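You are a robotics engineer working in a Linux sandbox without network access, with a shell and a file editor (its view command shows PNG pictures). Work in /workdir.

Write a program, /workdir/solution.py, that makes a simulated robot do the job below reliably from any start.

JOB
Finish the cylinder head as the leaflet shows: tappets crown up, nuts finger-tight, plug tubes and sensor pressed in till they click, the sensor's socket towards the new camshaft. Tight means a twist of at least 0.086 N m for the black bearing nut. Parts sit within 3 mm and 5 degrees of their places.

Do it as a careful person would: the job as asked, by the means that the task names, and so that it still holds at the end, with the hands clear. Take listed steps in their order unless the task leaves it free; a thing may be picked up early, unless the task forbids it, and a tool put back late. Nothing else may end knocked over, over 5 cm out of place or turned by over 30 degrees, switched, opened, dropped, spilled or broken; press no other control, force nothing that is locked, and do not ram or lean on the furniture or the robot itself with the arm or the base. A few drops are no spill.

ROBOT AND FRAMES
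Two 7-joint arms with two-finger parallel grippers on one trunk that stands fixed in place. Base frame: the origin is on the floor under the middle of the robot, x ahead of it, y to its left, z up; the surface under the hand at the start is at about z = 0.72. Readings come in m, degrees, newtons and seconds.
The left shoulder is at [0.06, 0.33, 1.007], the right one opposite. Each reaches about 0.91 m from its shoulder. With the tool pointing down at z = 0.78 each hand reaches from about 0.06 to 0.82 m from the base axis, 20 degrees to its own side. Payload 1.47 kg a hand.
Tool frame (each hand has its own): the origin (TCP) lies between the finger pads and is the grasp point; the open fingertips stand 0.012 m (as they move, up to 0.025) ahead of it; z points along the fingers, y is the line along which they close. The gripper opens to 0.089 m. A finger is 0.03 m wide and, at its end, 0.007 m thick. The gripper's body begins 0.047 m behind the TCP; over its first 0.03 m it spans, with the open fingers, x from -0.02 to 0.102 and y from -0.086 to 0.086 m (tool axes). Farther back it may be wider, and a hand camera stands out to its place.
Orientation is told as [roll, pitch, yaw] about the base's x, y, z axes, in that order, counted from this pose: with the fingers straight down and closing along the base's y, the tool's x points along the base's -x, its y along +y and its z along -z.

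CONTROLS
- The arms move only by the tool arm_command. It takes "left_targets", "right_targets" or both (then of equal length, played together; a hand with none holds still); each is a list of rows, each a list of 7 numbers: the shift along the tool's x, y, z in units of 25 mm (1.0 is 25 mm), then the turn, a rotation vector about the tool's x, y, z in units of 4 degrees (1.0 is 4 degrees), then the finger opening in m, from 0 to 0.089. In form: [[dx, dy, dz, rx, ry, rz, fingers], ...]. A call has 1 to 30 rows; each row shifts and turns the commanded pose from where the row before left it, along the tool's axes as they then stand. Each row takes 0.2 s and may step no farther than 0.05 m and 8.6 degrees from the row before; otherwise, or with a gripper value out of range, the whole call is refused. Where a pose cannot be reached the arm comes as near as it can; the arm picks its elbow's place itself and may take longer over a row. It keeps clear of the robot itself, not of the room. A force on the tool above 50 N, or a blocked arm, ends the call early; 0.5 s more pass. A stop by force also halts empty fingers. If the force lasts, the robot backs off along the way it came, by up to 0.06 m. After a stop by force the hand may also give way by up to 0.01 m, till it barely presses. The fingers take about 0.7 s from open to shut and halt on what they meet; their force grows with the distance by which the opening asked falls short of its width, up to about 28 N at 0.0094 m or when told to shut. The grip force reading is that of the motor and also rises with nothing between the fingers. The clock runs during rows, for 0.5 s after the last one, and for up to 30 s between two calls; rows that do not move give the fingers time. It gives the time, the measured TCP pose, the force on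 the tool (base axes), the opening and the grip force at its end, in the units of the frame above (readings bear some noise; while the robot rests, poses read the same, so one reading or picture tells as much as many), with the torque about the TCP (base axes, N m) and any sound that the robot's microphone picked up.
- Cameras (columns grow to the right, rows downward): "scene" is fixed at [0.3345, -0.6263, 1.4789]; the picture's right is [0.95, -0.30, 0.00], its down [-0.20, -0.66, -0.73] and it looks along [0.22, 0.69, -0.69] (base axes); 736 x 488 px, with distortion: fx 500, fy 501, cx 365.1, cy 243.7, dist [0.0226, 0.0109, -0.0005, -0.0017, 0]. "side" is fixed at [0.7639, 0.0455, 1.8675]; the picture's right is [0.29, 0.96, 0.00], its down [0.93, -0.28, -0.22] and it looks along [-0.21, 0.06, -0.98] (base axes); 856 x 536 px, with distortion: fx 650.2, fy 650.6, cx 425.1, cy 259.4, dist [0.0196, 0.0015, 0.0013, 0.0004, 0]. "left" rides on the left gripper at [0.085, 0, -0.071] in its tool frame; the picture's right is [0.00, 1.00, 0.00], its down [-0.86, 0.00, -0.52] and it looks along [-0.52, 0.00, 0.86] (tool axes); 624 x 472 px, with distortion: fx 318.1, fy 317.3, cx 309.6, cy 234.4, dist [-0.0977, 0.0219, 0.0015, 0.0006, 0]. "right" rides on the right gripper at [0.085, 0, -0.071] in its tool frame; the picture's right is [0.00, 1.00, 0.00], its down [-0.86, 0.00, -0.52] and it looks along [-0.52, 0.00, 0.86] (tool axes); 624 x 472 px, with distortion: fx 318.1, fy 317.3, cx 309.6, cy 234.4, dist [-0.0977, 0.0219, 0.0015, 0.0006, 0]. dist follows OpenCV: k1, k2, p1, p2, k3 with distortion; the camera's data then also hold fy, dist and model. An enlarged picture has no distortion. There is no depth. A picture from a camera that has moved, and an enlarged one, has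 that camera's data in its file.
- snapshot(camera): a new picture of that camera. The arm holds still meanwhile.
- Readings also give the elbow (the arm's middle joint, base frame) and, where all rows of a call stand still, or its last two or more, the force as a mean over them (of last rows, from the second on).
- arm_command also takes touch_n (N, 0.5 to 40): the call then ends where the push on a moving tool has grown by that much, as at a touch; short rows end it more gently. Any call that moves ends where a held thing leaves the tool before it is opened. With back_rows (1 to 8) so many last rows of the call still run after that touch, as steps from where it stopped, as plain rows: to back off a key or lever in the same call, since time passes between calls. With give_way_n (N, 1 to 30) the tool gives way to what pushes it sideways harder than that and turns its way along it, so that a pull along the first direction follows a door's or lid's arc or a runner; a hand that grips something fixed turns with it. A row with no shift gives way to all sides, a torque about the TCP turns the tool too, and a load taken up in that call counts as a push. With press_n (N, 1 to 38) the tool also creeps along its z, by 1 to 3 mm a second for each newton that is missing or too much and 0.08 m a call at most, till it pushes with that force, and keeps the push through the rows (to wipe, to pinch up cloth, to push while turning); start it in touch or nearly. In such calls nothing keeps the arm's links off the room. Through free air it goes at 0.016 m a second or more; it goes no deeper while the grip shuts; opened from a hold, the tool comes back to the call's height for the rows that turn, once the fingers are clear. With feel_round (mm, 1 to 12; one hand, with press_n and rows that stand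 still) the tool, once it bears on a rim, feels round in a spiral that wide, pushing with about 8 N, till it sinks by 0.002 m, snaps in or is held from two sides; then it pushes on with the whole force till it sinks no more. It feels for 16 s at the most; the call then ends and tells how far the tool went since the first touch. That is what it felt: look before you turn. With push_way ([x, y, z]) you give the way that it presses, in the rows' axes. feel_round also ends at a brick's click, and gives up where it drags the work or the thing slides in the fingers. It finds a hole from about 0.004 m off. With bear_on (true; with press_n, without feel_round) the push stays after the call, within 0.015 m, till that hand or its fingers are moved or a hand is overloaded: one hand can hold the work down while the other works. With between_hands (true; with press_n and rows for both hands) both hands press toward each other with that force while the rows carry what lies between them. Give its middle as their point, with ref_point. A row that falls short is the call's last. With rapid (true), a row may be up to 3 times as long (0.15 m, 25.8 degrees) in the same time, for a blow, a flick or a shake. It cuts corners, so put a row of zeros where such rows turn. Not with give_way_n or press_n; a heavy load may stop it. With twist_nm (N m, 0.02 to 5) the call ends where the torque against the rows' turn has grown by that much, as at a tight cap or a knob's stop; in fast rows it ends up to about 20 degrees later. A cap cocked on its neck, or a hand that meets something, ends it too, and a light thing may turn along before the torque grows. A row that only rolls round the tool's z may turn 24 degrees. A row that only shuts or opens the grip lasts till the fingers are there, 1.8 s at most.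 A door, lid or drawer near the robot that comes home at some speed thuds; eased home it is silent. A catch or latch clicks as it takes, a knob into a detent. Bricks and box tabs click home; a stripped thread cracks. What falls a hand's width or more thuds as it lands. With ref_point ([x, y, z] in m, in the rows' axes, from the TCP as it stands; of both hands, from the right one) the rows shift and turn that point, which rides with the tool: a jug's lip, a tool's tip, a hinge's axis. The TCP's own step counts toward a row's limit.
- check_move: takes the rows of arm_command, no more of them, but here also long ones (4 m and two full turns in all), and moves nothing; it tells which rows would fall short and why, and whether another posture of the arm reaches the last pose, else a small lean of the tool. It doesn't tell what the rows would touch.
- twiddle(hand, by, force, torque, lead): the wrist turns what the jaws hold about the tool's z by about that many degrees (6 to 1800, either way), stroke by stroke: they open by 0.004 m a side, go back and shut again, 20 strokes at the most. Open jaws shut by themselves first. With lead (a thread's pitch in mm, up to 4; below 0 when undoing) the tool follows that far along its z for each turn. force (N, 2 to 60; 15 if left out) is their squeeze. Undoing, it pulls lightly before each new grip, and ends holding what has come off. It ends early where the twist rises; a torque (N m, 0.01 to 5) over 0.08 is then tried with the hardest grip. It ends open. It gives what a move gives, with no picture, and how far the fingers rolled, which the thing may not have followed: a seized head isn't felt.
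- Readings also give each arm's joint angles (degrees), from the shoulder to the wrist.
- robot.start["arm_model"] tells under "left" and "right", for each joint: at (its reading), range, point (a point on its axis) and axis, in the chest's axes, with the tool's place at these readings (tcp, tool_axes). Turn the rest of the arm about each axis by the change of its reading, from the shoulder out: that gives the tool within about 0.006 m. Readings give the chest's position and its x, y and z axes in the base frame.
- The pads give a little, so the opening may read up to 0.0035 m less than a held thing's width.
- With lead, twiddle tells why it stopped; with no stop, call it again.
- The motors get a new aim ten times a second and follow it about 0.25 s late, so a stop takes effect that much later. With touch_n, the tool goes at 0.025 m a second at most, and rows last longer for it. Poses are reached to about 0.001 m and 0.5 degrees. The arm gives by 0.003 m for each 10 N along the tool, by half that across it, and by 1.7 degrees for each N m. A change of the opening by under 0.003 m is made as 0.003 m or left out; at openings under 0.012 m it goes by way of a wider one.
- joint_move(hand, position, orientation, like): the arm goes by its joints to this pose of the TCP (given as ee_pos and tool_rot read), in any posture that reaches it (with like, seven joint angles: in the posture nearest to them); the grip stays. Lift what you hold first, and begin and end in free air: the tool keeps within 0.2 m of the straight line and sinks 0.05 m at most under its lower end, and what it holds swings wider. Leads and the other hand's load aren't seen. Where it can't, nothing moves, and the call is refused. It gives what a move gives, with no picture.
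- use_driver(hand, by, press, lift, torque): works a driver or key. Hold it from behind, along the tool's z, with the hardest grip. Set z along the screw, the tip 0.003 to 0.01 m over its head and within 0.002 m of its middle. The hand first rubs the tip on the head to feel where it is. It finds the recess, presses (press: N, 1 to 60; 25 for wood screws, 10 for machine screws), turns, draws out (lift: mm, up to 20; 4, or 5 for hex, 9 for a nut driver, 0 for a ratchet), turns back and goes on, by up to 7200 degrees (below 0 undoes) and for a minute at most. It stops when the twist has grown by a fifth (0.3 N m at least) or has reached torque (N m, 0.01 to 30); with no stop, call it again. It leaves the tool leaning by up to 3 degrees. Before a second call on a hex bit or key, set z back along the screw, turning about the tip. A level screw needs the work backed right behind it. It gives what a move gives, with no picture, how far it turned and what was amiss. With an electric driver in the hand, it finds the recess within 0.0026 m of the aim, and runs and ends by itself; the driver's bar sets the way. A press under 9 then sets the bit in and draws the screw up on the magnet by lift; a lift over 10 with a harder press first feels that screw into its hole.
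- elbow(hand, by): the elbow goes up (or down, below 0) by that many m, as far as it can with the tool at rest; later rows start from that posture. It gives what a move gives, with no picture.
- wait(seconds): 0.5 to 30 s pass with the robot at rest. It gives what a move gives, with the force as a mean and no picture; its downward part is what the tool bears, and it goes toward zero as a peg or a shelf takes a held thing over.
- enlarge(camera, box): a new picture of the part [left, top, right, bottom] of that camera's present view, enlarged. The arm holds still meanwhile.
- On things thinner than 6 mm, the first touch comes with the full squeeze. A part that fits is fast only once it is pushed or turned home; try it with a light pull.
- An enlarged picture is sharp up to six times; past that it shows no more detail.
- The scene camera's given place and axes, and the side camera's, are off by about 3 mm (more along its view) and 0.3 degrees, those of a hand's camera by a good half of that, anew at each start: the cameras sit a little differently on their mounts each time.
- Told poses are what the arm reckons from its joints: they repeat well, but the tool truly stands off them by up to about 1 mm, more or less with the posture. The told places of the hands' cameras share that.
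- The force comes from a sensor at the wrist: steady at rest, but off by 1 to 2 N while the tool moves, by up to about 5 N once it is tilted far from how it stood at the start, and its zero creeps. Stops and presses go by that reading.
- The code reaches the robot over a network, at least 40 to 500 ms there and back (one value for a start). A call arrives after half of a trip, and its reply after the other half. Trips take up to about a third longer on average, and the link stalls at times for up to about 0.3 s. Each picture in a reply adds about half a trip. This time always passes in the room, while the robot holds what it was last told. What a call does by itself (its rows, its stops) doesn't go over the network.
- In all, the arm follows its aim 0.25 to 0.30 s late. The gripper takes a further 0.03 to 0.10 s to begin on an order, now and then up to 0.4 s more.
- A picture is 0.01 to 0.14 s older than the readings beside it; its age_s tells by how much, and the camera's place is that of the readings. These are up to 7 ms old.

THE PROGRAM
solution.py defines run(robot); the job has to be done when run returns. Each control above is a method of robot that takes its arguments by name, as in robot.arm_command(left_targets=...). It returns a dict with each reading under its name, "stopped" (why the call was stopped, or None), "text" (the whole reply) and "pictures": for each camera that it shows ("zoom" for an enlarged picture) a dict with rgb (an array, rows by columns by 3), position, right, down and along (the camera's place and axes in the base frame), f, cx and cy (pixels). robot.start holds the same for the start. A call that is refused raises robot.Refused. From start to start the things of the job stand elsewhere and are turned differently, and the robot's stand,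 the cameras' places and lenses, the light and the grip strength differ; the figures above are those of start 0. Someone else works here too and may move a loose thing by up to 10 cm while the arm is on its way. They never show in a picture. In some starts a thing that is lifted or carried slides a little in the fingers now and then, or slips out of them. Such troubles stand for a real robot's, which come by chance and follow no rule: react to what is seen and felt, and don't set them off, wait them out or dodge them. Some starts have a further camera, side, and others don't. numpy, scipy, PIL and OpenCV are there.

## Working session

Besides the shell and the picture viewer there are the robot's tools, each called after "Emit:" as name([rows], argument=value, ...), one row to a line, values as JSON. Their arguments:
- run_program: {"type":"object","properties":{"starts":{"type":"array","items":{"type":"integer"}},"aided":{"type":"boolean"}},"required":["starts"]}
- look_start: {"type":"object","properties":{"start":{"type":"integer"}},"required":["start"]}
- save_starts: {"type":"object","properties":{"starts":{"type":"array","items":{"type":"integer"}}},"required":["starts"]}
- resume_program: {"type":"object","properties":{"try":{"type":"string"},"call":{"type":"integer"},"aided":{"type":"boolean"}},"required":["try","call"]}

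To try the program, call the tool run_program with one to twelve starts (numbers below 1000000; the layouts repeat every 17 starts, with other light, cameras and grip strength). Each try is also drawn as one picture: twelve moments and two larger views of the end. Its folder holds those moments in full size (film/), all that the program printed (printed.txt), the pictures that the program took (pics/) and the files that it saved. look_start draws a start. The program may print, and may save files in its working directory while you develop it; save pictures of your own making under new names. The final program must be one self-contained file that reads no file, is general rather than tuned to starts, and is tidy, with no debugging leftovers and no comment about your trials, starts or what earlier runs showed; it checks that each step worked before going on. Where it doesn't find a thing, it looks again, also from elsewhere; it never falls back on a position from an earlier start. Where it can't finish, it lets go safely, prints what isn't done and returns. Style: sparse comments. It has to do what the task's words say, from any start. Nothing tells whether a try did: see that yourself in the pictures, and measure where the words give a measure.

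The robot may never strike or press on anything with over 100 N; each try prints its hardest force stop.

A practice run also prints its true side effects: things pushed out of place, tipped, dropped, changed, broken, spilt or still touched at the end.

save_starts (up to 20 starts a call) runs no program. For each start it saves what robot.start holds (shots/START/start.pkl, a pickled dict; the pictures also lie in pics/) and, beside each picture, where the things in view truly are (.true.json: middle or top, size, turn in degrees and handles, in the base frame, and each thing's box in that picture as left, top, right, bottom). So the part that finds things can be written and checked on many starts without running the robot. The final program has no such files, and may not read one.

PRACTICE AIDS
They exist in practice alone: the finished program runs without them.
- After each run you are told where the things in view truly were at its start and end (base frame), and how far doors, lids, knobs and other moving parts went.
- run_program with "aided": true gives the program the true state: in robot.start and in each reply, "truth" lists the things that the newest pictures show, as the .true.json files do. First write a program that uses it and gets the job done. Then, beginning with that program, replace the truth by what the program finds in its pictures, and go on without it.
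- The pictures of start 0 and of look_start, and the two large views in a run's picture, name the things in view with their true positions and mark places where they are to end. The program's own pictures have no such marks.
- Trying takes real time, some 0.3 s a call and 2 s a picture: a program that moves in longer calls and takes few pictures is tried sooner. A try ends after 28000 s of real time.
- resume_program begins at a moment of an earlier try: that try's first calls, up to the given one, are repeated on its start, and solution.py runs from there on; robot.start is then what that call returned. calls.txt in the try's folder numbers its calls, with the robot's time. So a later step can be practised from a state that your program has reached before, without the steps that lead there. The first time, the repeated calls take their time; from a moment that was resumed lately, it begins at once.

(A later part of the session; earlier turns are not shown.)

```bash
cd /workdir; cat src/00_head.py src/25_kinds.py
```

```text
"""Finishes the inlet side of the cylinder head: tappets, sensor, camshaft, caps, nuts, plug tubes."""
import copy
import itertools

import cv2
import numpy as np
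from scipy.spatial import ConvexHull
from scipy.spatial.transform import Rotation

BENCH = 0.72
MM = 0.001
X, Y, Z = np.eye(3)
DOWN = np.diag([-1.0, 1.0, -1.0])
WIDE = 0.089


class Trouble(Exception):
    """A step did not work out."""


def vec(*values):
    return np.array(values, float)


def norm(v):
    return np.linalg.norm(v, axis=-1)


def unit(v):
    return v / (norm(v)[..., None] + 1e-12)


def turn_by(vector):
    return Rotation.from_rotvec(vector).as_matrix()


def rot(axis, degrees):
    return turn_by(np.radians(np.asarray(degrees, float))[..., None] * axis)


def rotvec(matrix):
    return Rotation.from_matrix(matrix).as_rotvec()


def angle_between(a, b):
    return np.degrees(np.arccos(np.clip(((a * b).sum((-1, -2)) - 1) / 2, -1, 1)))


def heading(v):
    return np.degrees(np.arctan2(v[..., 1], v[..., 0]))


def aligning(a, b):
    """The shortest turn that takes the direction a to b."""
    return turn_by(unit(np.cross(a, b)) * np.arccos(np.clip((a * b).sum(-1, keepdims=True), -1, 1)))


class Pose:
    """A place and axes, or an array of them."""

    def __init__(self, p=(0, 0, 0), R=np.eye(3)):
        p, R = np.asarray(p, float), np.asarray(R, float)
        shape = np.broadcast_shapes(p.shape[:-1], R.shape[:-2])
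        self.p, self.R = np.broadcast_to(p, shape + (3,)).copy(), np.broadcast_to(R, shape + (3, 3)).copy()

    @staticmethod
    def stack(poses):
        return Pose([a.p for a in poses], [a.R for a in poses])

    def __getitem__(self, index):
        return Pose(self.p[index], self.R[index])

    def __matmul__(self, other):
        if isinstance(other, Pose):
            return Pose(self.p + (self.R @ other.p[..., None])[..., 0], self.R @ other.R)
        return np.asarray(other, float) @ self.R.swapaxes(-1, -2) + (self.p if self.p.ndim == 1 else self.p[:, None])

    @property
    def inv(self):
        return Pose(R=self.R.swapaxes(-1, -2)) @ Pose(-self.p)

    def moved(self, shift):
        return Pose(self.p + shift, self.R)

    def varied(self, x):
        """Shifted by x[:3] and turned about its origin by the rotation vector x[3:6]."""
        return Pose(self.p + x[:3], turn_by(x[3:6]) @ self.R)

    def towards(self, other, share):
        return Pose(self.p + share * (other.p - self.p), self.R @ turn_by(share * rotvec(self.R.T @ other.R)))


def tool_axes(yaw):
    return rot(Z, yaw) @ DOWN


PITCH, THREAD, FIRST_TURN, TIGHT = 1.25, 0.0075, 120, 0.125
LEANS = sorted({*range(0, 360, 15), *[a + b for a in range(0, 360, 90) for b in (-7, 7)]})


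def is_red(c):
    return (c[..., 0] > 1.7 * c[..., 1] + 6) & (c[..., 0] > 1.7 * c[..., 2] + 6)


def is_blue(c):
    return (c[..., 2] > 1.9 * c[..., 0] + 6) & (c[..., 2] > 1.3 * c[..., 1])


def is_wood(c):
    return (c[..., 0] > 1.6 * c[..., 2] + 6) & (c[..., 1] > 1.15 * c[..., 2]) & ~is_red(c)


def rest(height, *turns):
    """How a part lies on the bench: the height of its origin in mm and the turns that lay it down."""
    R = np.eye(3)
    for axis, degrees in turns:
        R = rot(axis, degrees) @ R
    return Pose([0, 0, BENCH + height * MM], R)


def grasps(middle, closing, approach, width, face, leans=LEANS, shifts=(0, -4, 4, -8, 8), enough=14, least=4, spare=()):
    """Ways to take two faces (half sizes, mm) between the pads, but not the spots to spare."""
    axes = np.array([np.cross(closing, approach), closing, approach]).T
    spots = np.array([(x, 0, z) for x in np.arange(-face[0], face[0] + 0.1) for z in np.arange(-face[1], face[1] + 0.1)])
    rows = []
    for lean in leans:
        turn = rot(Y, lean)
        (x, _, z), (spare_x, _, spare_z) = (spots @ turn).T, (np.reshape(spare, (-1, 3)) @ turn).T
        for shift, depth in itertools.product(shifts, np.arange(z.min() + 4, min(z.min() + 36, z.max() + 9), 1.5)):
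            covered = (np.abs(x - shift) < 14.5) & (z < depth) & (z > depth - 28)
            span = norm(np.ptp(spots[covered], axis=0)) if covered.any() else 0
            if span >= least and not np.any((np.abs(spare_x - shift) < 15.5) & (spare_z < depth)):
                off_middle = norm(spots[covered].mean(0)) + norm(vec(x[covered].mean() - shift, z[covered].mean() - depth + 9))
                tip = vec(shift, 0, depth - tip_reach(width * MM) / MM)
                rows.append((vec(*middle) * MM + axes @ turn @ tip * MM, axes @ turn, width * MM,
                             6 * (1 - min(span / enough, 1)) + 0.06 * off_middle + 0.05 * abs(shift)))
    return rows


class Grasps:
    """Tool poses in a part's frame, with their widths and costs."""

    def __init__(self, rows):
        p, R, self.widths, self.costs = map(np.array, zip(*rows))
        self.poses = Pose(p, R)


def clear_of_camshaft(rows):
    return [row for row in rows if CAM_SHAPE.gap(placed(hand_balls(row[2] + 0.006, row[2]), Pose(*row[:2])[None]))[0] > 0.001]


def lobe_grasps(roll, sign):
    """By the lobe at the camshaft's centre of mass."""
    closing, approach, nose = rot(Y, roll) @ X, rot(Y, roll) @ -Z, rot(Y, -210) @ (14 * X)
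    out = max(14.7, 7.5 + abs(nose @ closing))
    down = nose @ approach * (out > 14.7)
    middle = 23 * Y + np.sign(nose @ closing) * (out - 14.7) / 2 * closing + down / 2 * approach
    rows = grasps(middle, sign * closing, approach, round(14.7 + out), (6, abs(down) / 2 + 3), (0, -15, 15), (-4, 4), 30, 11)
    return [(p, R, width, cost + 0.3 * abs(down)) for p, R, width, cost in rows[::2 if abs(down) > 8 else 1]]


def drag_grasps(pose):
    """By the shaft or the sprocket, for drawing a camshaft that lies at this pose along the bench."""
    rows, across = [], unit(np.cross(Y, pose.R[2]))
    for sign, roll in itertools.product((1, -1), (0, -10, 10, -20, 20)):
        closing, approach = rot(Y, roll) @ across, rot(Y, roll) @ np.cross(Y, across)
        for y, width in ((-128, 22), (-82, 24), (0, 24), (134, 22)):
            rows += grasps(y * Y, sign * closing, approach, width, (8, 0), range(-45, 46, 15), (0, -8, 8), 16, 8)
        rows += grasps(161.5 * Y - 19 * approach, sign * Y, approach, 7, (6, 6), (0,), (0,), 16, 12)
    return Grasps(clear_of_camshaft([row for row in rows if (pose @ (row[0] + row[1][:, 2] * tip_reach(row[2])))[2] > BENCH]))


class Kind:
    """period: after how many degrees about its z the part looks the same (0: always)."""

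    def __init__(self, name, shape, rests, period, ways=(), colour=None, drop=0.0):
        self.name, self.shape, self.period, self.colour, self.drop = name, shape, period, colour, drop
        self.rests = self.lies = rests
        corners = np.vstack(shape.solids)
        self.middle, half = (corners.max(0) + corners.min(0)) / 2, np.ptp(corners, axis=0) / 2
        self.radius = norm(corners - self.middle).max()
        thick, long = np.sort(half)[1], np.eye(3)[half.argmax()] * half.max()
        self.balls = np.array([[*(self.middle + s * long * (1 - 0.7 * thick / half.max())), 1.1 * thick]
                               for s in np.linspace(-1, 1, 1 + int(2 * half.max() / thick))])
        self.alike = self.seatings = Pose(R=rot(Z, np.arange(0, 360, period or 15)))
        self.doubts = Pose(R=rot(Z, (0, -20, 20) if period == 60 else (0,)))
        self.grasps = Grasps(ways) if ways else None

    def looks_right(self, views, pose):
        if self.colour is None:
            return True
        test, points = self.colour[0], pose @ (self.colour[1] * MM)
        return any(np.mean(test(view.colours(points)) & view.shows(points)) > 0.3 for view in views)


TAPPET = Kind("tappet", TAPPET_SHAPE, [rest(0), rest(14, (Y, 90)), rest(24, (X, 180))], 0,
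              grasps((0, 0, 12), Y, -Z, 28, (0, 11), enough=10), drop=0.005)
SENSOR = Kind("sensor", SENSOR_SHAPE, [rest(11, (X, 90)), rest(11, (X, -90)), rest(15.3, (X, 180)), rest(12, (Y, 90))], 360,
              [way for s in (1, -1) for way in grasps((0, 0, 7.6), s * Y, -Z, 22, (10, 6), enough=20)
               + grasps((-7.2, 0, 7.6), s * X, -Z, 38.4, (6, 4))
               + grasps((0, 0, 0.8), s * Z, Y, 29, (3, 3), range(0, 360, 15), (0, -8, 8), 20, 8)],
              (is_blue, brick((-24, -17), (-3, 3), (5, 10))))
CAMSHAFT = Kind("camshaft", CAM_SHAPE, [rest(20.3, (Y, roll), (X, 2.4)) for roll in (0, -120, -150, -180, -210, -240)], 360,
                clear_of_camshaft([way for sign in (1, -1) for roll in range(0, 360, 10) for way in lobe_grasps(roll, sign)]))
CAMSHAFT.seatings = Pose(R=rot(Y, (0, 120, 240)))
CAMSHAFT.lies, SENSOR.lies = [rest(30), *CAMSHAFT.rests], [*SENSOR.rests, rest(20)]
CAP = Kind("bearing cap", CAP_SHAPE, [rest(0), rest(8, (X, 90)), rest(20.1, (X, 180))], 180,
           grasps((0, 0, 10), X, -Z, 60, (7, 9), enough=18) + grasps((0, 0, 10), Y, -Z, 16, (20, 9), enough=30), drop=0.008)
FLANGE = [(x, 0, 5.2) for x in (-5, 0, 5)]
NUT = Kind("nut", NUT_SHAPE, [rest(0), rest(8.2, (Z, 30), (Y, 101)), rest(11.1, (X, 180))], 60,
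           grasps((0, 0, 7), Y, -Z, 13, (3, 4), enough=9, spare=FLANGE)
           + grasps((0, 0, 0.7), X, -Z, 16.8, (2, 2), range(0, 360, 15), (0, -6, 6, -10, 10), 20, 5.6), drop=0.015)
TUBE = Kind("plug tube", TUBE_SHAPE, [rest(12.4, (Y, 88.6)), rest(0), rest(64, (X, 180))], 0,
            grasps((0, 0, 34), Y, -Z, 25, (0, 30), enough=20) + grasps((0, 0, 32), Z, -X, 64, (8, 8), (0,)),
            (is_red, ring(12, 61, n=12)))
BLOCK = Kind("block", BLOCK_SHAPE, [rest(0)], 90, colour=(is_wood, ring(14, 20, n=12)))
```

```bash
cd /workdir; cat src/50_planning.py src/60_job.py
```

```text
# ---------------------------------------------------------------- choosing grasps

class Place:
    """Where a part is to be put; entry is how far it goes in there, drop how far above it may be let go."""

    def __init__(self, kind, pose, entry=0.0, drop=0.0):
        self.kind, self.pose, self.entry, self.drop, self.thing = kind, pose, entry, drop, None
        self.hover = max(entry + 0.02, BENCH + 0.145 - pose.p[2]) if entry else 0.06

    def holds(self, pose):
        axes = [1] if self.kind is CAMSHAFT else [2] if self.kind.period < 180 else [0, 2]
        return norm(pose.p - self.pose.p) < 0.003 and norm((pose.R - self.pose.R).T[axes]).max() < np.radians(4.5)


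class Choice:
    """For each of the grasps of a thing: what it costs the hand at this pose, and the room that it leaves."""

    def __init__(self, cell, hand, thing, pose, ways, fitting=False):
        kind, bodies = thing.kind, cell.obstacles([thing], floor=False) + cell.parked_arm(cell.other(hand))
        turns = kind.seatings if fitting else kind.alike
        tools = (pose @ turns)[:, None] @ ways.poses[None]
        lean, cant = np.degrees(np.arccos(np.clip(-tools.R[..., 2, 2], -1, 1))), np.degrees(np.abs(tools.R[..., 2, 1]))
        costs = np.where((lean < (23 if fitting else 63)) & (cant < 23), (0.3 if fitting else 0.04) * lean + 0.2 * cant, np.inf)
        if fitting:
            costs += 4 * np.abs((cell.head.inv @ (tools.p + 0.085 * tools.R[..., 0]))[..., 1] - 0.04)
            costs += (kind is NUT) * 1000 * norm(ways.poses.p[:, :2]) + (kind is CAMSHAFT) * 3 * (turns.R[:, 2:, 2] < 0.9)
        rooms = np.zeros(costs.shape)
        for width in np.unique(ways.widths):
            balls = hand_balls(width + 0.004, width)
            lowest = (tools.R[..., 2, :] @ balls[:8, :3].T).min(-1) + tools.p[..., 2] - BENCH
            costs[(ways.widths == width) & (lowest < 0.0018)] = np.inf
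            chosen = np.isfinite(costs) & (ways.widths == width)
            if chosen.any():
                spheres = placed(balls, tools[chosen])
                rooms[chosen] = np.minimum(*[clearance(spheres + [0, 0, up, 0], bodies, 0.008) for up in (0, 0.012)])
                costs[chosen] += 300 * np.maximum(0, 0.004 - lowest[chosen])
                costs[chosen] += np.where((spheres[:, 8:, 2] - spheres[:, 8:, 3]).min(1) < BENCH + 0.001, np.inf, 0)
        costs += np.where(rooms < 0.0007, np.inf, (0.008 - rooms) ** 2 / 0.0035 ** 2)
        chosen = np.isfinite(costs)
        if chosen.any():
            keys = np.round(np.c_[tools.p[chosen] / 0.02, 20 * tools.R[chosen].reshape(-1, 9)]).astype(int)
            _, first, back = np.unique(keys, axis=0, return_index=True, return_inverse=True)
            low = tools[chosen][first]
            q, slack = hand.chain.solve(low)
            slack = np.minimum(slack, hand.chain.solve(low.moved(0.08 * Z), q)[1])
            slack[clearance(hand.chain.balls(q), bodies) < 0.02] = -1
            roll = np.degrees(q[:, 6])
            roll = np.maximum(np.abs(roll), np.abs(roll + hand.chain.sign * FIRST_TURN * (fitting and kind is NUT)))
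            costs[chosen] += np.where((slack < 2) | (roll > 167), np.inf,
                                      0.15 * np.maximum(0, 12 - slack) + 0.02 * np.maximum(0, roll - 100))[back.ravel()]
        costs += cell.doubt * (cell.dice.random() + cell.dice.random(costs.shape))
        best = costs.argmin(0), np.arange(costs.shape[1])
        self.hand, self.ways, self.costs, self.rooms, self.turns = hand, ways, costs[best], rooms[best], turns[best[0]]

    def opening(self, k):
        return min(WIDE, self.ways.widths[k] + 2 * np.clip(self.rooms[k] / 2 + 0.002, 0.0025, 0.006))

    def rule_out(self, k):
        poses = self.ways.poses
        self.costs[(angle_between(poses.R, poses.R[k]) < 10) & (norm(poses.p - poses.p[k]) < 0.012)] = np.inf


class Move:
    """One hand takes a thing by one grasp and puts it in a place."""

    def __init__(self, thing, place, begin, end):
        costs = begin.costs + end.costs + begin.ways.costs
        self.thing, self.place, self.begin, self.end, self.k = thing, place, begin, end, costs.argmin()
        self.hand, self.cost = begin.hand, costs[self.k] + 6 * (place.drop > 0)
        self.drags = begin.ways is not thing.kind.grasps

    def prepare(self, cell):
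        """Works out the details. False, and the grasp is ruled out, if the arm cannot come and go."""
        k, thing, hand = self.k, self.thing, copy.copy(self.hand)
        self.grasp, self.width = self.begin.ways.poses[k], self.begin.ways.widths[k]
        self.pick_turn, self.place_turn = self.begin.turns[k], self.end.turns[k]
        self.pick_opening, self.place_opening = self.begin.opening(k), self.end.opening(k)
        bodies = cell.obstacles([thing]) + cell.parked_arm(cell.other(self.hand))
        hand.aim, hand.grip = cell.parking(self.hand), self.grasp
        hand.q = hand.chain.solve(hand.aim[None])[0][0]
        for choice, pose, hover in ((self.begin, thing.pose, 0.05), (self.end, self.place.pose, self.place.hover)):
            tool = pose @ choice.turns[k] @ self.grasp
            hand.held, hand.opening, hand.width = None, choice.opening(k), self.width
            way = tool.moved(np.linspace(0.015, hover + 0.02, 8)[:, None] * Z)
            q, slack = hand.chain.solve(way)
            free = slack.min() > -3 and clearance(hand.balls(way, q), bodies).min() > 0
            hand.held = None if self.drags else thing
            if not free or plan_route(hand, tool.moved(hover * Z), bodies) is None:
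                choice.rule_out(k)
                return False
        return True


def stopovers(cell, thing):
    """Places on the way, for a change of grip or of hand."""
    kind, bodies = thing.kind, cell.obstacles([thing], floor=False)
    xs, ys = np.meshgrid(np.arange(NEAR_EDGE + 0.06, 0.15, 0.02), np.arange(-0.5, 0.5, 0.02))
    spots = cell.head @ np.c_[xs.ravel(), ys.ravel(), np.zeros(xs.size)] * [1, 1, 0]
    far = np.array([norm((spots - hand.chain.shoulder)[:, :2]) for hand in cell.hands])
    wishes = [far.max(0), np.abs(far.min(0) - 0.45) + 0.3 * norm((spots - thing.middle)[:, :2])]
    places = [Place(kind, Pose(block.pose @ (0.02 * Z), rot(Z, yaw)))
              for block in cell.loose(BLOCK) for yaw in range(0, 360, 45) if kind is SENSOR]
    as_it_lies = [Pose(thing.pose.p * Z, thing.pose.R)] if kind is CAMSHAFT and thing.pose.p[2] < BENCH + 0.023 else []
    for lie in kind.rests + as_it_lies:
        upright = abs(lie.R[2, 2]) > 0.99 and kind is not CAMSHAFT
        for yaw in range(0, (kind.period or 1) if upright else 360, 45):
            pose = Pose(R=rot(Z, yaw)) @ lie
            poses = pose.moved(spots - (pose @ kind.middle) * [1, 1, 0])
            balls = placed(kind.balls, poses)
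            room = clearance(balls, bodies, 0.075)
            room[(cell.head.inv @ balls[..., :3])[..., 0].min(1) < NEAR_EDGE + 0.045] = 0
            for wish in wishes:
                costs = wish - 3 * room + 9 * (room < 0.02) + 2 * np.maximum(0, 0.34 - spots[:, 0])
                for _ in range(1 + upright):
                    k = costs.argmin()
                    places += [Place(kind, poses[k], drop=drop) for drop in sorted({0, kind.drop}) if room[k] >= 0.02]
                    costs[norm(spots - spots[k]) < 0.12] += 4
    return places


class Planner:
    """Finds the next move towards a goal."""

    def __init__(self, cell, goal):
        self.cell, self.goal, self.choices, self.places = cell, goal, {}, {}

    def choice(self, hand, thing, where):
        if (hand, where) not in self.choices:
            pose = where.pose.moved(getattr(where, "drop", 0) * Z)
            self.choices[hand, where] = Choice(self.cell, hand, thing, pose, thing.kind.grasps, where is self.goal)
        return self.choices[hand, where]

    def stopovers(self, thing):
        return self.places.get(thing) or self.places.setdefault(thing, stopovers(self.cell, thing))

    def links(self, thing, begin, ends):
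        """Moves from a thing or a place to the ends, each with the cost of all that is left to do."""
        for hand, (end, ahead) in itertools.product(self.cell.hands, ends.items()):
            if np.isfinite(self.choice(hand, thing, end).costs.min()):
                move = Move(thing, end, self.choice(hand, thing, begin), self.choice(hand, thing, end))
                if np.isfinite(move.cost):
                    yield move.cost + ahead, move

    def can_take(self, thing):
        return any(np.isfinite(self.choice(hand, thing, thing).costs.min()) for hand in self.cell.hands)

    def direct(self, things):
        return [link for thing in things for link in self.links(thing, thing, {self.goal: 0})]

    def by_stopovers(self, things):
        """With as few changes of grip on the bench as can be."""
        for thing in filter(self.can_take, things):
            ahead, places = {self.goal: 0}, self.stopovers(thing)
            for _ in range(3):
                takes = {place: min((cost for cost, _ in self.links(thing, place, ahead)), default=np.inf)
                         for place in places if not place.drop}
                costs = {place: cost for taken, cost in takes.items() if np.isfinite(cost)
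                         for place in places if np.array_equal(place.pose.p, taken.pose.p)
                         and np.array_equal(place.pose.R, taken.pose.R)}
                ahead = dict(sorted(costs.items(), key=lambda item: item[1])[:60])
                if links := list(self.links(thing, thing, ahead)):
                    return links
        return []

    def by_dragging(self, things):
        """Draws the camshaft lengthwise to where it can be taken up."""
        thing, cell, links = things[0], self.cell, []
        if thing.kind is CAMSHAFT and not self.choices.get("drags"):
            ways, bodies = drag_grasps(thing.pose), cell.obstacles([thing], floor=False)
            balls = np.array([(0, y, 0, 15) for y in range(-130, 141, 15)] + [(0, 161, 0, 22)]) * MM
            tight = min(0, clearance(placed(balls, thing.pose[None]), bodies)[0]) - 0.003
            for hand, sign in itertools.product(cell.hands, (1, -1)):
                begin = Choice(cell, hand, thing, thing.pose, ways)
                worst = begin.costs.copy()
                for way in np.arange(0.025, 0.34, 0.025):
                    place = Place(CAMSHAFT, thing.pose.moved(sign * way * unit(thing.pose.R[:, 1] * [1, 1, 0])))
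                    if np.isinf(worst.min()) or clearance(placed(balls, place.pose[None]), bodies)[0] < tight:
                        break
                    end = Choice(cell, hand, thing, place.pose, ways)
                    end.costs = worst = np.maximum(worst, end.costs)
                    taking = min((self.choice(h, thing, place).costs + CAMSHAFT.grasps.costs).min() for h in cell.hands)
                    links.append((2 * taking + 10 * way, place, begin, end))
            self.choices["drags"] = links
        moves = [(cost, Move(thing, *move)) for cost, *move in self.choices.get("drags", ())]
        return [(cost + move.cost, move) for cost, move in moves if np.isfinite(cost + move.cost)]

    def by_making_room(self, things):
        """Puts the nearest other part aside."""
        bodies = [b for thing in things for b in thing.bodies()]
        gaps = {other: clearance(placed(other.kind.balls, other.pose[None]), bodies, 0.065)[0] for other in self.cell.things
                if other.kind.grasps and not other.fitted and (len(things) > 1 or other not in things)}
        for other in sorted(gaps, key=gaps.get):
            if gaps[other] < 0.06 and self.can_take(other):
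                aside = {place: 0 for place in self.stopovers(other) if abs(place.pose.R[2, 2] - other.pose.R[2, 2]) < 0.2
                         and norm(place.pose.p - other.pose.p) > 0.05}
                if links := list(self.links(other, other, aside)):
                    return links
        return []


def plan_move(cell, things, goal):
    planner = Planner(cell, goal)
    for way in (planner.direct, planner.by_stopovers, planner.by_dragging, planner.by_making_room):
        for _ in range(25):
            move = min(way(things), key=lambda link: link[0], default=(0, None))[1]
            if move is None:
                break
            if move.prepare(cell):
                return move
    return None


# ---------------------------------------------------------------- the job

class Job(Cell):
    def __init__(self, robot):
        super().__init__(robot)
        self.places = []

    def lay_out(self):
        for kind, spots, height, entry in (
                (TAPPET, BORES, 56.4, 13.6), (SENSOR, [SENSOR_HOLE], DECK, 13.6), (CAMSHAFT, [(INLET, 0)], 95.3, 48),
                (CAP, [(INLET, y) for y in SADDLES], 96, 33), (NUT, STUDS, 116, 13), (TUBE, WELLS, 56.4, 13.6)):
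            self.places += [Place(kind, self.head @ Pose(vec(*at, height) * MM), entry * MM) for at in spots]

    def pick(self, move):
        hand, thing, kind = move.hand, move.thing, move.thing.kind
        hand.opening = move.pick_opening
        self.go(hand, (thing.pose @ move.pick_turn @ move.grasp).moved(0.07 * Z))
        hand.fingers(move.pick_opening)
        view = enlarged(hand, around(thing.middle, kind.radius + 0.008), self.screens_for(thing))
        free = freedoms((5, 3, 1.5), (0.5, 6, 2), thing.pose.R) if kind is CAMSHAFT else SLIDE
        pose, quality = max((refine([view], kind.shape, pose, free) for pose in thing.pose @ kind.doubts), key=lambda fit: fit[1])
        if quality < 0.9 * SURE[kind] or norm(pose @ kind.middle - thing.middle) > 0.005:
            raise Trouble(f"the {kind.name} is not where it was")
        if kind is TAPPET and not self.doubt and right_way_round([view], pose) is not pose:
            raise Trouble("the tappet is not crown up")
        if not kind.period:
            pose = Pose(pose.p, aligning(thing.pose.R[:, 2], pose.R[:, 2]) @ thing.pose.R)
        thing.pose = pose.moved(hand.drift) @ move.pick_turn
        tool = thing.pose @ move.grasp
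        hand.line(tool.moved(0.05 * Z))
        hand.settle(tool.moved(0.05 * Z), 0.0006)
        if not hand.shift(-0.05 * Z, 0.005, touch_n=4):
            hand.shift(0.05 * Z, 0.01)
            raise Trouble(f"the fingers met something at the {kind.name}")
        hand.settle(tool, 0.0004)
        hand.fingers(0.0)
        if not -0.0045 < hand.width - move.width < 0.0035:
            hand.fingers(move.pick_opening)
            hand.shift(0.05 * Z, 0.01)
            raise Trouble(f"the fingers did not close well on the {kind.name}")
        grip = thing.pose.inv @ hand.pose
        hand.held, hand.held_width, hand.grip = thing, hand.width, grip @ Pose((grip.inv @ move.grasp).p * Y)
        if not hand.shift((0.004 if move.drags else 0.05) * Z, 0.01):
            raise Trouble(f"the {kind.name} did not come up with the hand")

    def drag(self, move):
        hand = move.hand
        hand.shift((move.place.pose.p - move.thing.pose.p) * [1, 1, 0], 0.005, touch_n=15)
        hand.shift(-0.004 * Z)
        self.release(hand, move.place_opening)
        hand.lift(0.06)
        self.find_again(move.thing)

    def see_grip(self, hand):
        """Measures how the part sits in the fingers. Gives its pose."""
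        kind = hand.held.kind
        view = enlarged(hand, around(hand.pose @ hand.grip.inv @ kind.middle, 1.2 * kind.radius + 0.005))
        tool = hand.pose.moved(-hand.drift)
        guess = tool @ hand.grip.inv
        free = freedoms((0.7, 1, 0.7), (4 * (kind is CAMSHAFT), 0.7, 0), hand.pose.R)
        pose, best = refine([view], kind.shape, guess, free, 0.0015)
        best += 0.06
        free = freedoms((2, 1, 2), (4 * (kind is CAMSHAFT), 4, 0), hand.pose.R)
        for x, z, pitch in itertools.product((0, -4, 4), (0, 4, 8, -4), (0, -10, 10)):
            slid = tool @ Pose(vec(x, 0, z + 15) * MM, rot(Y, pitch)) @ Pose(-15 * MM * Z) @ hand.grip.inv
            other, quality = refine([view], kind.shape, slid, free)
            quality -= 6 * norm(other @ kind.middle - guess @ kind.middle) + 0.003 * angle_between(other.R, guess.R)
            if quality > best:
                pose, best = other, quality
        if kind is NUT:  # too small for one picture to tell its distance
            sight = unit(guess @ kind.middle - view.pose.p)
            pose = pose.moved(sight * (sight @ (guess @ kind.middle - pose @ kind.middle)))
        hand.grip = pose.inv @ tool
        return pose.moved(hand.drift)

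    def see_deck(self, hand, place):
        """The place as this hand sees it from where it is."""
        head, lens = self.head_for[hand], hand.lens
        screens = self.screens_for(hand.held) + [(hand.held.kind.shape, hand.pose @ hand.grip.inv)] if hand.held else []
        lens.pose = hand.pose @ LENS
        marks = head @ DECK_SHAPE.outline(head, lens.pose.p, screens + [(finger_shape(hand.width), hand.pose)])[0]
        marks = marks[lens.shows(marks, 10)]
        if len(marks) > 60:
            nearest = marks[np.argsort(norm(marks - place.pose.p))[:170]]
            view = enlarged(hand, np.vstack([nearest - 0.004, nearest + 0.004]), screens)
            seen, quality = refine([view], DECK_SHAPE, head, freedoms((0.5, 0.5, 0.3), (0, 0, 0.05)), 0.0015, whole=False)
            head = seen if quality > 0.4 else head
        return (head @ self.head.inv @ place.pose).moved(hand.drift)

    def lower(self, hand, tool, entry, force):
        """Brings the held part down until it bears. Gives how far it stays above its goal."""
        above = tool.moved((entry + 0.003) * Z)
        if not (hand.line(above.moved(0.008 * Z), 0.01) and hand.line(above, 0.004, touch_n=5)):
            return hand.pose.p[2] - tool.p[2]
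        hand.settle(above, 0.0002)
        if entry < 0.02 or hand.shift(-(entry - 0.003) * Z, 0.004, touch_n=force):
            hand.shift((tool.p[2] - hand.pose.p[2] - 0.007) * Z, 0.002, touch_n=force)
        return hand.pose.p[2] - tool.p[2]

    def release(self, hand, opening):
        hand.held.pose, hand.held = hand.pose @ hand.grip.inv, None
        hand.fingers(opening)

    def set_down(self, hand, pose, opening, anyhow=False):
        """Puts the held part on the bench, or the sensor upright into the wooden block."""
        thing = hand.held
        self.go(hand, (pose @ hand.grip).moved(0.06 * Z))
        self.see_grip(hand)
        in_block = thing.kind is SENSOR and pose.R[2, 2] > 0.9 and self.loose(BLOCK)
        if in_block:
            block = min(in_block, key=lambda b: norm(b.pose.p - pose.p))
            view = enlarged(hand, around(block.middle, 0.035),
                            self.screens_for(block, thing) + [(SENSOR_SHAPE, hand.pose @ hand.grip.inv)])
            seen, quality = refine([view], BLOCK_SHAPE, block.pose)
            if quality < 0.7 * SURE[BLOCK] and not anyhow:
                raise Trouble("the wooden block is not where it was")
            block.pose, pose = seen, Pose(seen @ (0.02 * Z) + hand.drift, pose.R)
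        balls = placed(hand_balls(opening, hand.width), pose @ hand.grip)
        drop = max(0, BENCH + 0.0015 - (balls[:, 2] - balls[:, 3]).min())
        tool = (pose @ hand.grip).moved(drop * Z)
        if drop:
            hand.line(tool, 0.005, touch_n=5)
        elif self.lower(hand, tool, 0.014, 5) > 0.005 and in_block:
            hand.feel(8, 4)
        if hand.pose.p[2] - tool.p[2] > 0.005 and not anyhow:
            hand.shift(0.04 * Z, 0.01)
            raise Trouble(f"the {thing.kind.name} cannot be set down there")
        self.release(hand, opening)
        hand.lift(0.06)
        if drop and not anyhow:
            self.find_again(thing)

    def start_thread(self, hand, goal):
        """Turns the held nut on to its stud. Whether it then withstands a light pull."""
        axis, begin = Pose(goal.p), hand.aim
        hand.follow([axis @ Pose(R=rot(Z, -turn)) @ axis.inv @ begin for turn in np.linspace(0, FIRST_TURN, 16)],
                    press_n=4, push_way=(-begin.R[2]).tolist())
        low = hand.pose.p[2]
        hand.shift(0.008 * Z, 0.001, touch_n=10)
        return hand.pose.p[2] - low < 0.003

    def insert(self, move):
        """Brings the held part into its place, as far as it goes with a light push. Gives the place as seen."""
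        hand, place, kind, turn = move.hand, move.place, move.place.kind, move.place_turn
        allowed = {NUT: 0.0087, SENSOR: 0.0085, TUBE: 0.008}.get(kind, 0.002)
        for attempt in range(4):
            self.go(hand, (place.pose @ turn @ hand.grip).moved(place.hover * Z))
            before = hand.pose @ hand.grip.inv
            now = self.see_grip(hand)
            slid = norm(now.p - before.p) > 0.0015 or angle_between(now.R, before.R) > 3
            if slid:
                present = Grasps([(hand.grip.p, hand.grip.R, move.width, 0)])
                choice = Choice(self, hand, hand.held, place.pose, present, fitting=True)
                if not np.isfinite(choice.costs[0]):
                    raise Trouble(f"the {kind.name} has slid too far in the fingers")
                turn, move.place_opening = choice.turns[0], choice.opening(0)
                self.go(hand, (place.pose @ turn @ hand.grip).moved(place.hover * Z))
            goal = self.see_deck(hand, place)
            tool = goal @ turn @ hand.grip
            gap = self.lower(hand, tool, place.entry + 0.003 * slid, 12)
            for width in (1.5, 4):
                if allowed - 0.003 * (kind is NUT and attempt > 0) < gap < place.entry + 0.005:
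                    hand.feel(10, width)
                    gap = hand.pose.p[2] - tool.p[2]
            if self.start_thread(hand, goal) if kind is NUT and 0.003 < gap < 0.012 else gap < allowed and kind is not NUT:
                place.pose = place.pose @ turn
                return goal @ turn
            hand.lift(max(0.025, place.hover - gap))
        raise Trouble(f"the {kind.name} does not go into its place")

    def press_home(self, hand, pose, kind, force):
        """Presses on the part's top with the fingertips."""
        top = np.vstack(kind.shape.solids)[:, 2].max() + tip_reach(0.012)
        above = Pose(pose @ ((top + 0.012) * Z), tool_axes(heading(hand.pose.R[:, 1]) - 90))
        if hand.aim.p[2] < above.p[2] + 0.008:
            hand.lift(max(0.025, above.p[2] + 0.01 - hand.aim.p[2]))
        hand.fingers(0.012)
        hand.line(above, 0.01, touch_n=8)
        hand.settle(above, 0.0005)
        hand.shift(-0.036 * Z, 0.0012, touch_n=force)

    def screw_down(self, hand, goal, height):
        """Runs the nut down its stud from that height and tightens it. False if it did not end tight on the cap."""
        lowest = goal.p[2] + tip_reach(0.013) + 0.0025
        tool = Pose([*goal.p[:2], lowest + height + 0.001], tool_axes(heading(hand.pose.R[:, 1]) - 90))
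        hand.fingers(0.026)
        if hand.aim.p[2] > tool.p[2] + 0.02:
            hand.line(tool.moved(0.02 * Z), 0.01)
            hand.settle(tool.moved(0.02 * Z))
        hand.line(tool, 0.003, touch_n=6)
        hand.settle(tool, 0.0004)
        tight = 0
        for _ in range(7):
            hand.twiddle(by=1080, force=15, torque=TIGHT, lead=float(np.clip((hand.pose.p[2] - lowest) / MM / 3, 0.05, PITCH)))
            tight = tight + 1 if "twist" in str(hand.stopped) else 0
            if tight and hand.pose.p[2] - lowest > 0.004:
                tight = 0
                hand.twiddle(by=-360, force=25, lead=-PITCH)
            elif tight == 2 or hand.stopped and not tight:
                break
        return tight == 2

    def sits(self, hand, place, views):
        """Where the part at this place is seen to be, and how clearly."""
        kind, goal = place.kind, self.head_for[hand] @ self.head.inv @ place.pose
        free = freedoms((0.5, 2 if kind is CAMSHAFT else 0.5, 2), (1.5, 1.5, 12 if kind is NUT else 2))
        fits = [refine(views, kind.shape, pose.moved(up * Z), free, 0.002, whole=False)
                for up in np.arange(0, 0.015, 0.0035) for pose in goal @ kind.doubts]
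        pose, quality = max(fits, key=lambda fit: fit[1] - 15 * abs(fit[0].p[2] - goal.p[2])
                            - 0.02 * np.degrees(np.arccos(min(1, fit[0].R[:, 2] @ goal.R[:, 2]))))
        return self.head @ self.head_for[hand].inv @ pose, quality

    def check(self, hand, place, thing):
        """Looks at a part that was just put in, and again from all sides if it seems wrong. Whether it was seen."""
        hand.lift(max(0.04, BENCH + 0.17 - hand.aim.p[2]))
        hand.fingers(0.07)
        view = enlarged(hand, around(place.pose @ thing.kind.middle, thing.kind.radius + 0.012), self.screens_for(thing))
        thing.pose, quality = self.sits(hand, place, [view])
        if quality < 0.3 or not place.holds(thing.pose):
            station = hand.aim
            thing.pose, quality = self.sits(hand, place, self.close_views(thing, [hand]))
            self.go(hand, station)
        return quality > 0.3

    def fit(self, move):
        hand, place, thing, kind = move.hand, move.place, move.thing, move.place.kind
        clicks, snaps = hand.clicks, kind in (SENSOR, TUBE)
        goal = self.insert(move)
        if snaps:
            hand.shift(-0.014 * Z, 0.0012, touch_n=15)
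        self.release(hand, move.place_opening)
        for attempt in range(3):
            height, fast = max(0, thing.pose.p[2] - goal.p[2]), True
            if kind is NUT:
                fast = self.screw_down(hand, goal, height if attempt else THREAD - PITCH * MM * FIRST_TURN / 360)
            elif snaps:
                self.press_home(hand, goal.moved(height * Z), kind, 27 + 5 * attempt)
                fast = hand.clicks > clicks or attempt == 2
            elif attempt:
                self.press_home(hand, goal.moved(height * Z), kind, 10)
            if not self.check(hand, place, thing):
                raise Trouble(f"the {kind.name} is not seen at its place")
            if fast and place.holds(thing.pose):
                thing.pose, thing.fitted, place.thing = place.pose, True, thing
                return
        if kind is NUT:
            thing.fitted = True
            raise Trouble("a nut does not come tight")

    def recover(self, move):
        """Puts back what the hand still holds, and looks how things stand."""
        hand, thing = move.hand, move.thing
        if hand.held:
            try:
                self.set_down(hand, thing.pose, move.pick_opening, anyhow=True)
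            except Trouble:
                if hand.held:
                    raise
        self.find_again(thing)
        if move.place not in self.places and self.doubt > 1:
            self.rescan(move.place.pose.p, 0.13)

    def next_move(self, place, last):
        for offset in (0.0, 0.05, -0.05):
            if not self.loose(place.kind):
                self.survey(offset)
        for _ in range(3):
            things = sorted(self.loose(place.kind), key=lambda thing: thing is not last)
            if not things:
                raise Trouble(f"a {place.kind.name} was not found")
            on_head = [thing for thing in things if thing.middle[2] > DECK_LEVEL - 0.005]
            if move := on_head and plan_move(self, on_head, place) or plan_move(self, things, place):
                return move
            self.find_again(things[0])
        raise Trouble(f"there is no way to bring a {place.kind.name} to its place")

    def fill(self, place):
        last, self.doubt = None, 0
        for _ in range(20):
            move = self.next_move(place, last)
            try:
                self.pick(move)
                if move.place is place:
                    self.fit(move)
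                elif move.drags:
                    self.drag(move)
                else:
                    self.set_down(move.hand, move.place.pose @ move.place_turn, move.place_opening)
            except Trouble as trouble:
                if move.thing.fitted:
                    raise
                print(f"Trying again: {trouble}.")
                self.doubt += 1
                self.recover(move)
            if place.thing:
                return
            last = move.thing if move.thing in self.things else self.things[-1]
        raise Trouble(f"a {place.kind.name} could not be fitted")

    def withdraw(self):
        for hand in self.hands:
            if hand.held:
                hand.shift(-0.25 * Z, 0.005, touch_n=4)
                self.release(hand, min(WIDE, hand.width + 0.01))
                hand.shift(0.06 * Z, 0.01)
        lower = min(self.hands, key=lambda hand: hand.pose.p[2])
        self.go(lower, self.parking(lower))


def run(robot):
    job = Job(robot)
    try:
        job.find_head()
        job.take_stock()
        job.lay_out()
        for place in job.places:
            job.fill(place)
    except (Trouble, robot.Refused) as trouble:
        left = [place.kind.name for place in job.places if not place.thing]
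        print(f"Stopped: {trouble}. Not done:", ", ".join(f"{left.count(n)} x {n}" for n in dict.fromkeys(left)) or "all")
    try:
        job.withdraw()
    except (Trouble, robot.Refused) as trouble:
        print(f"The hands are not parked: {trouble}.")
```

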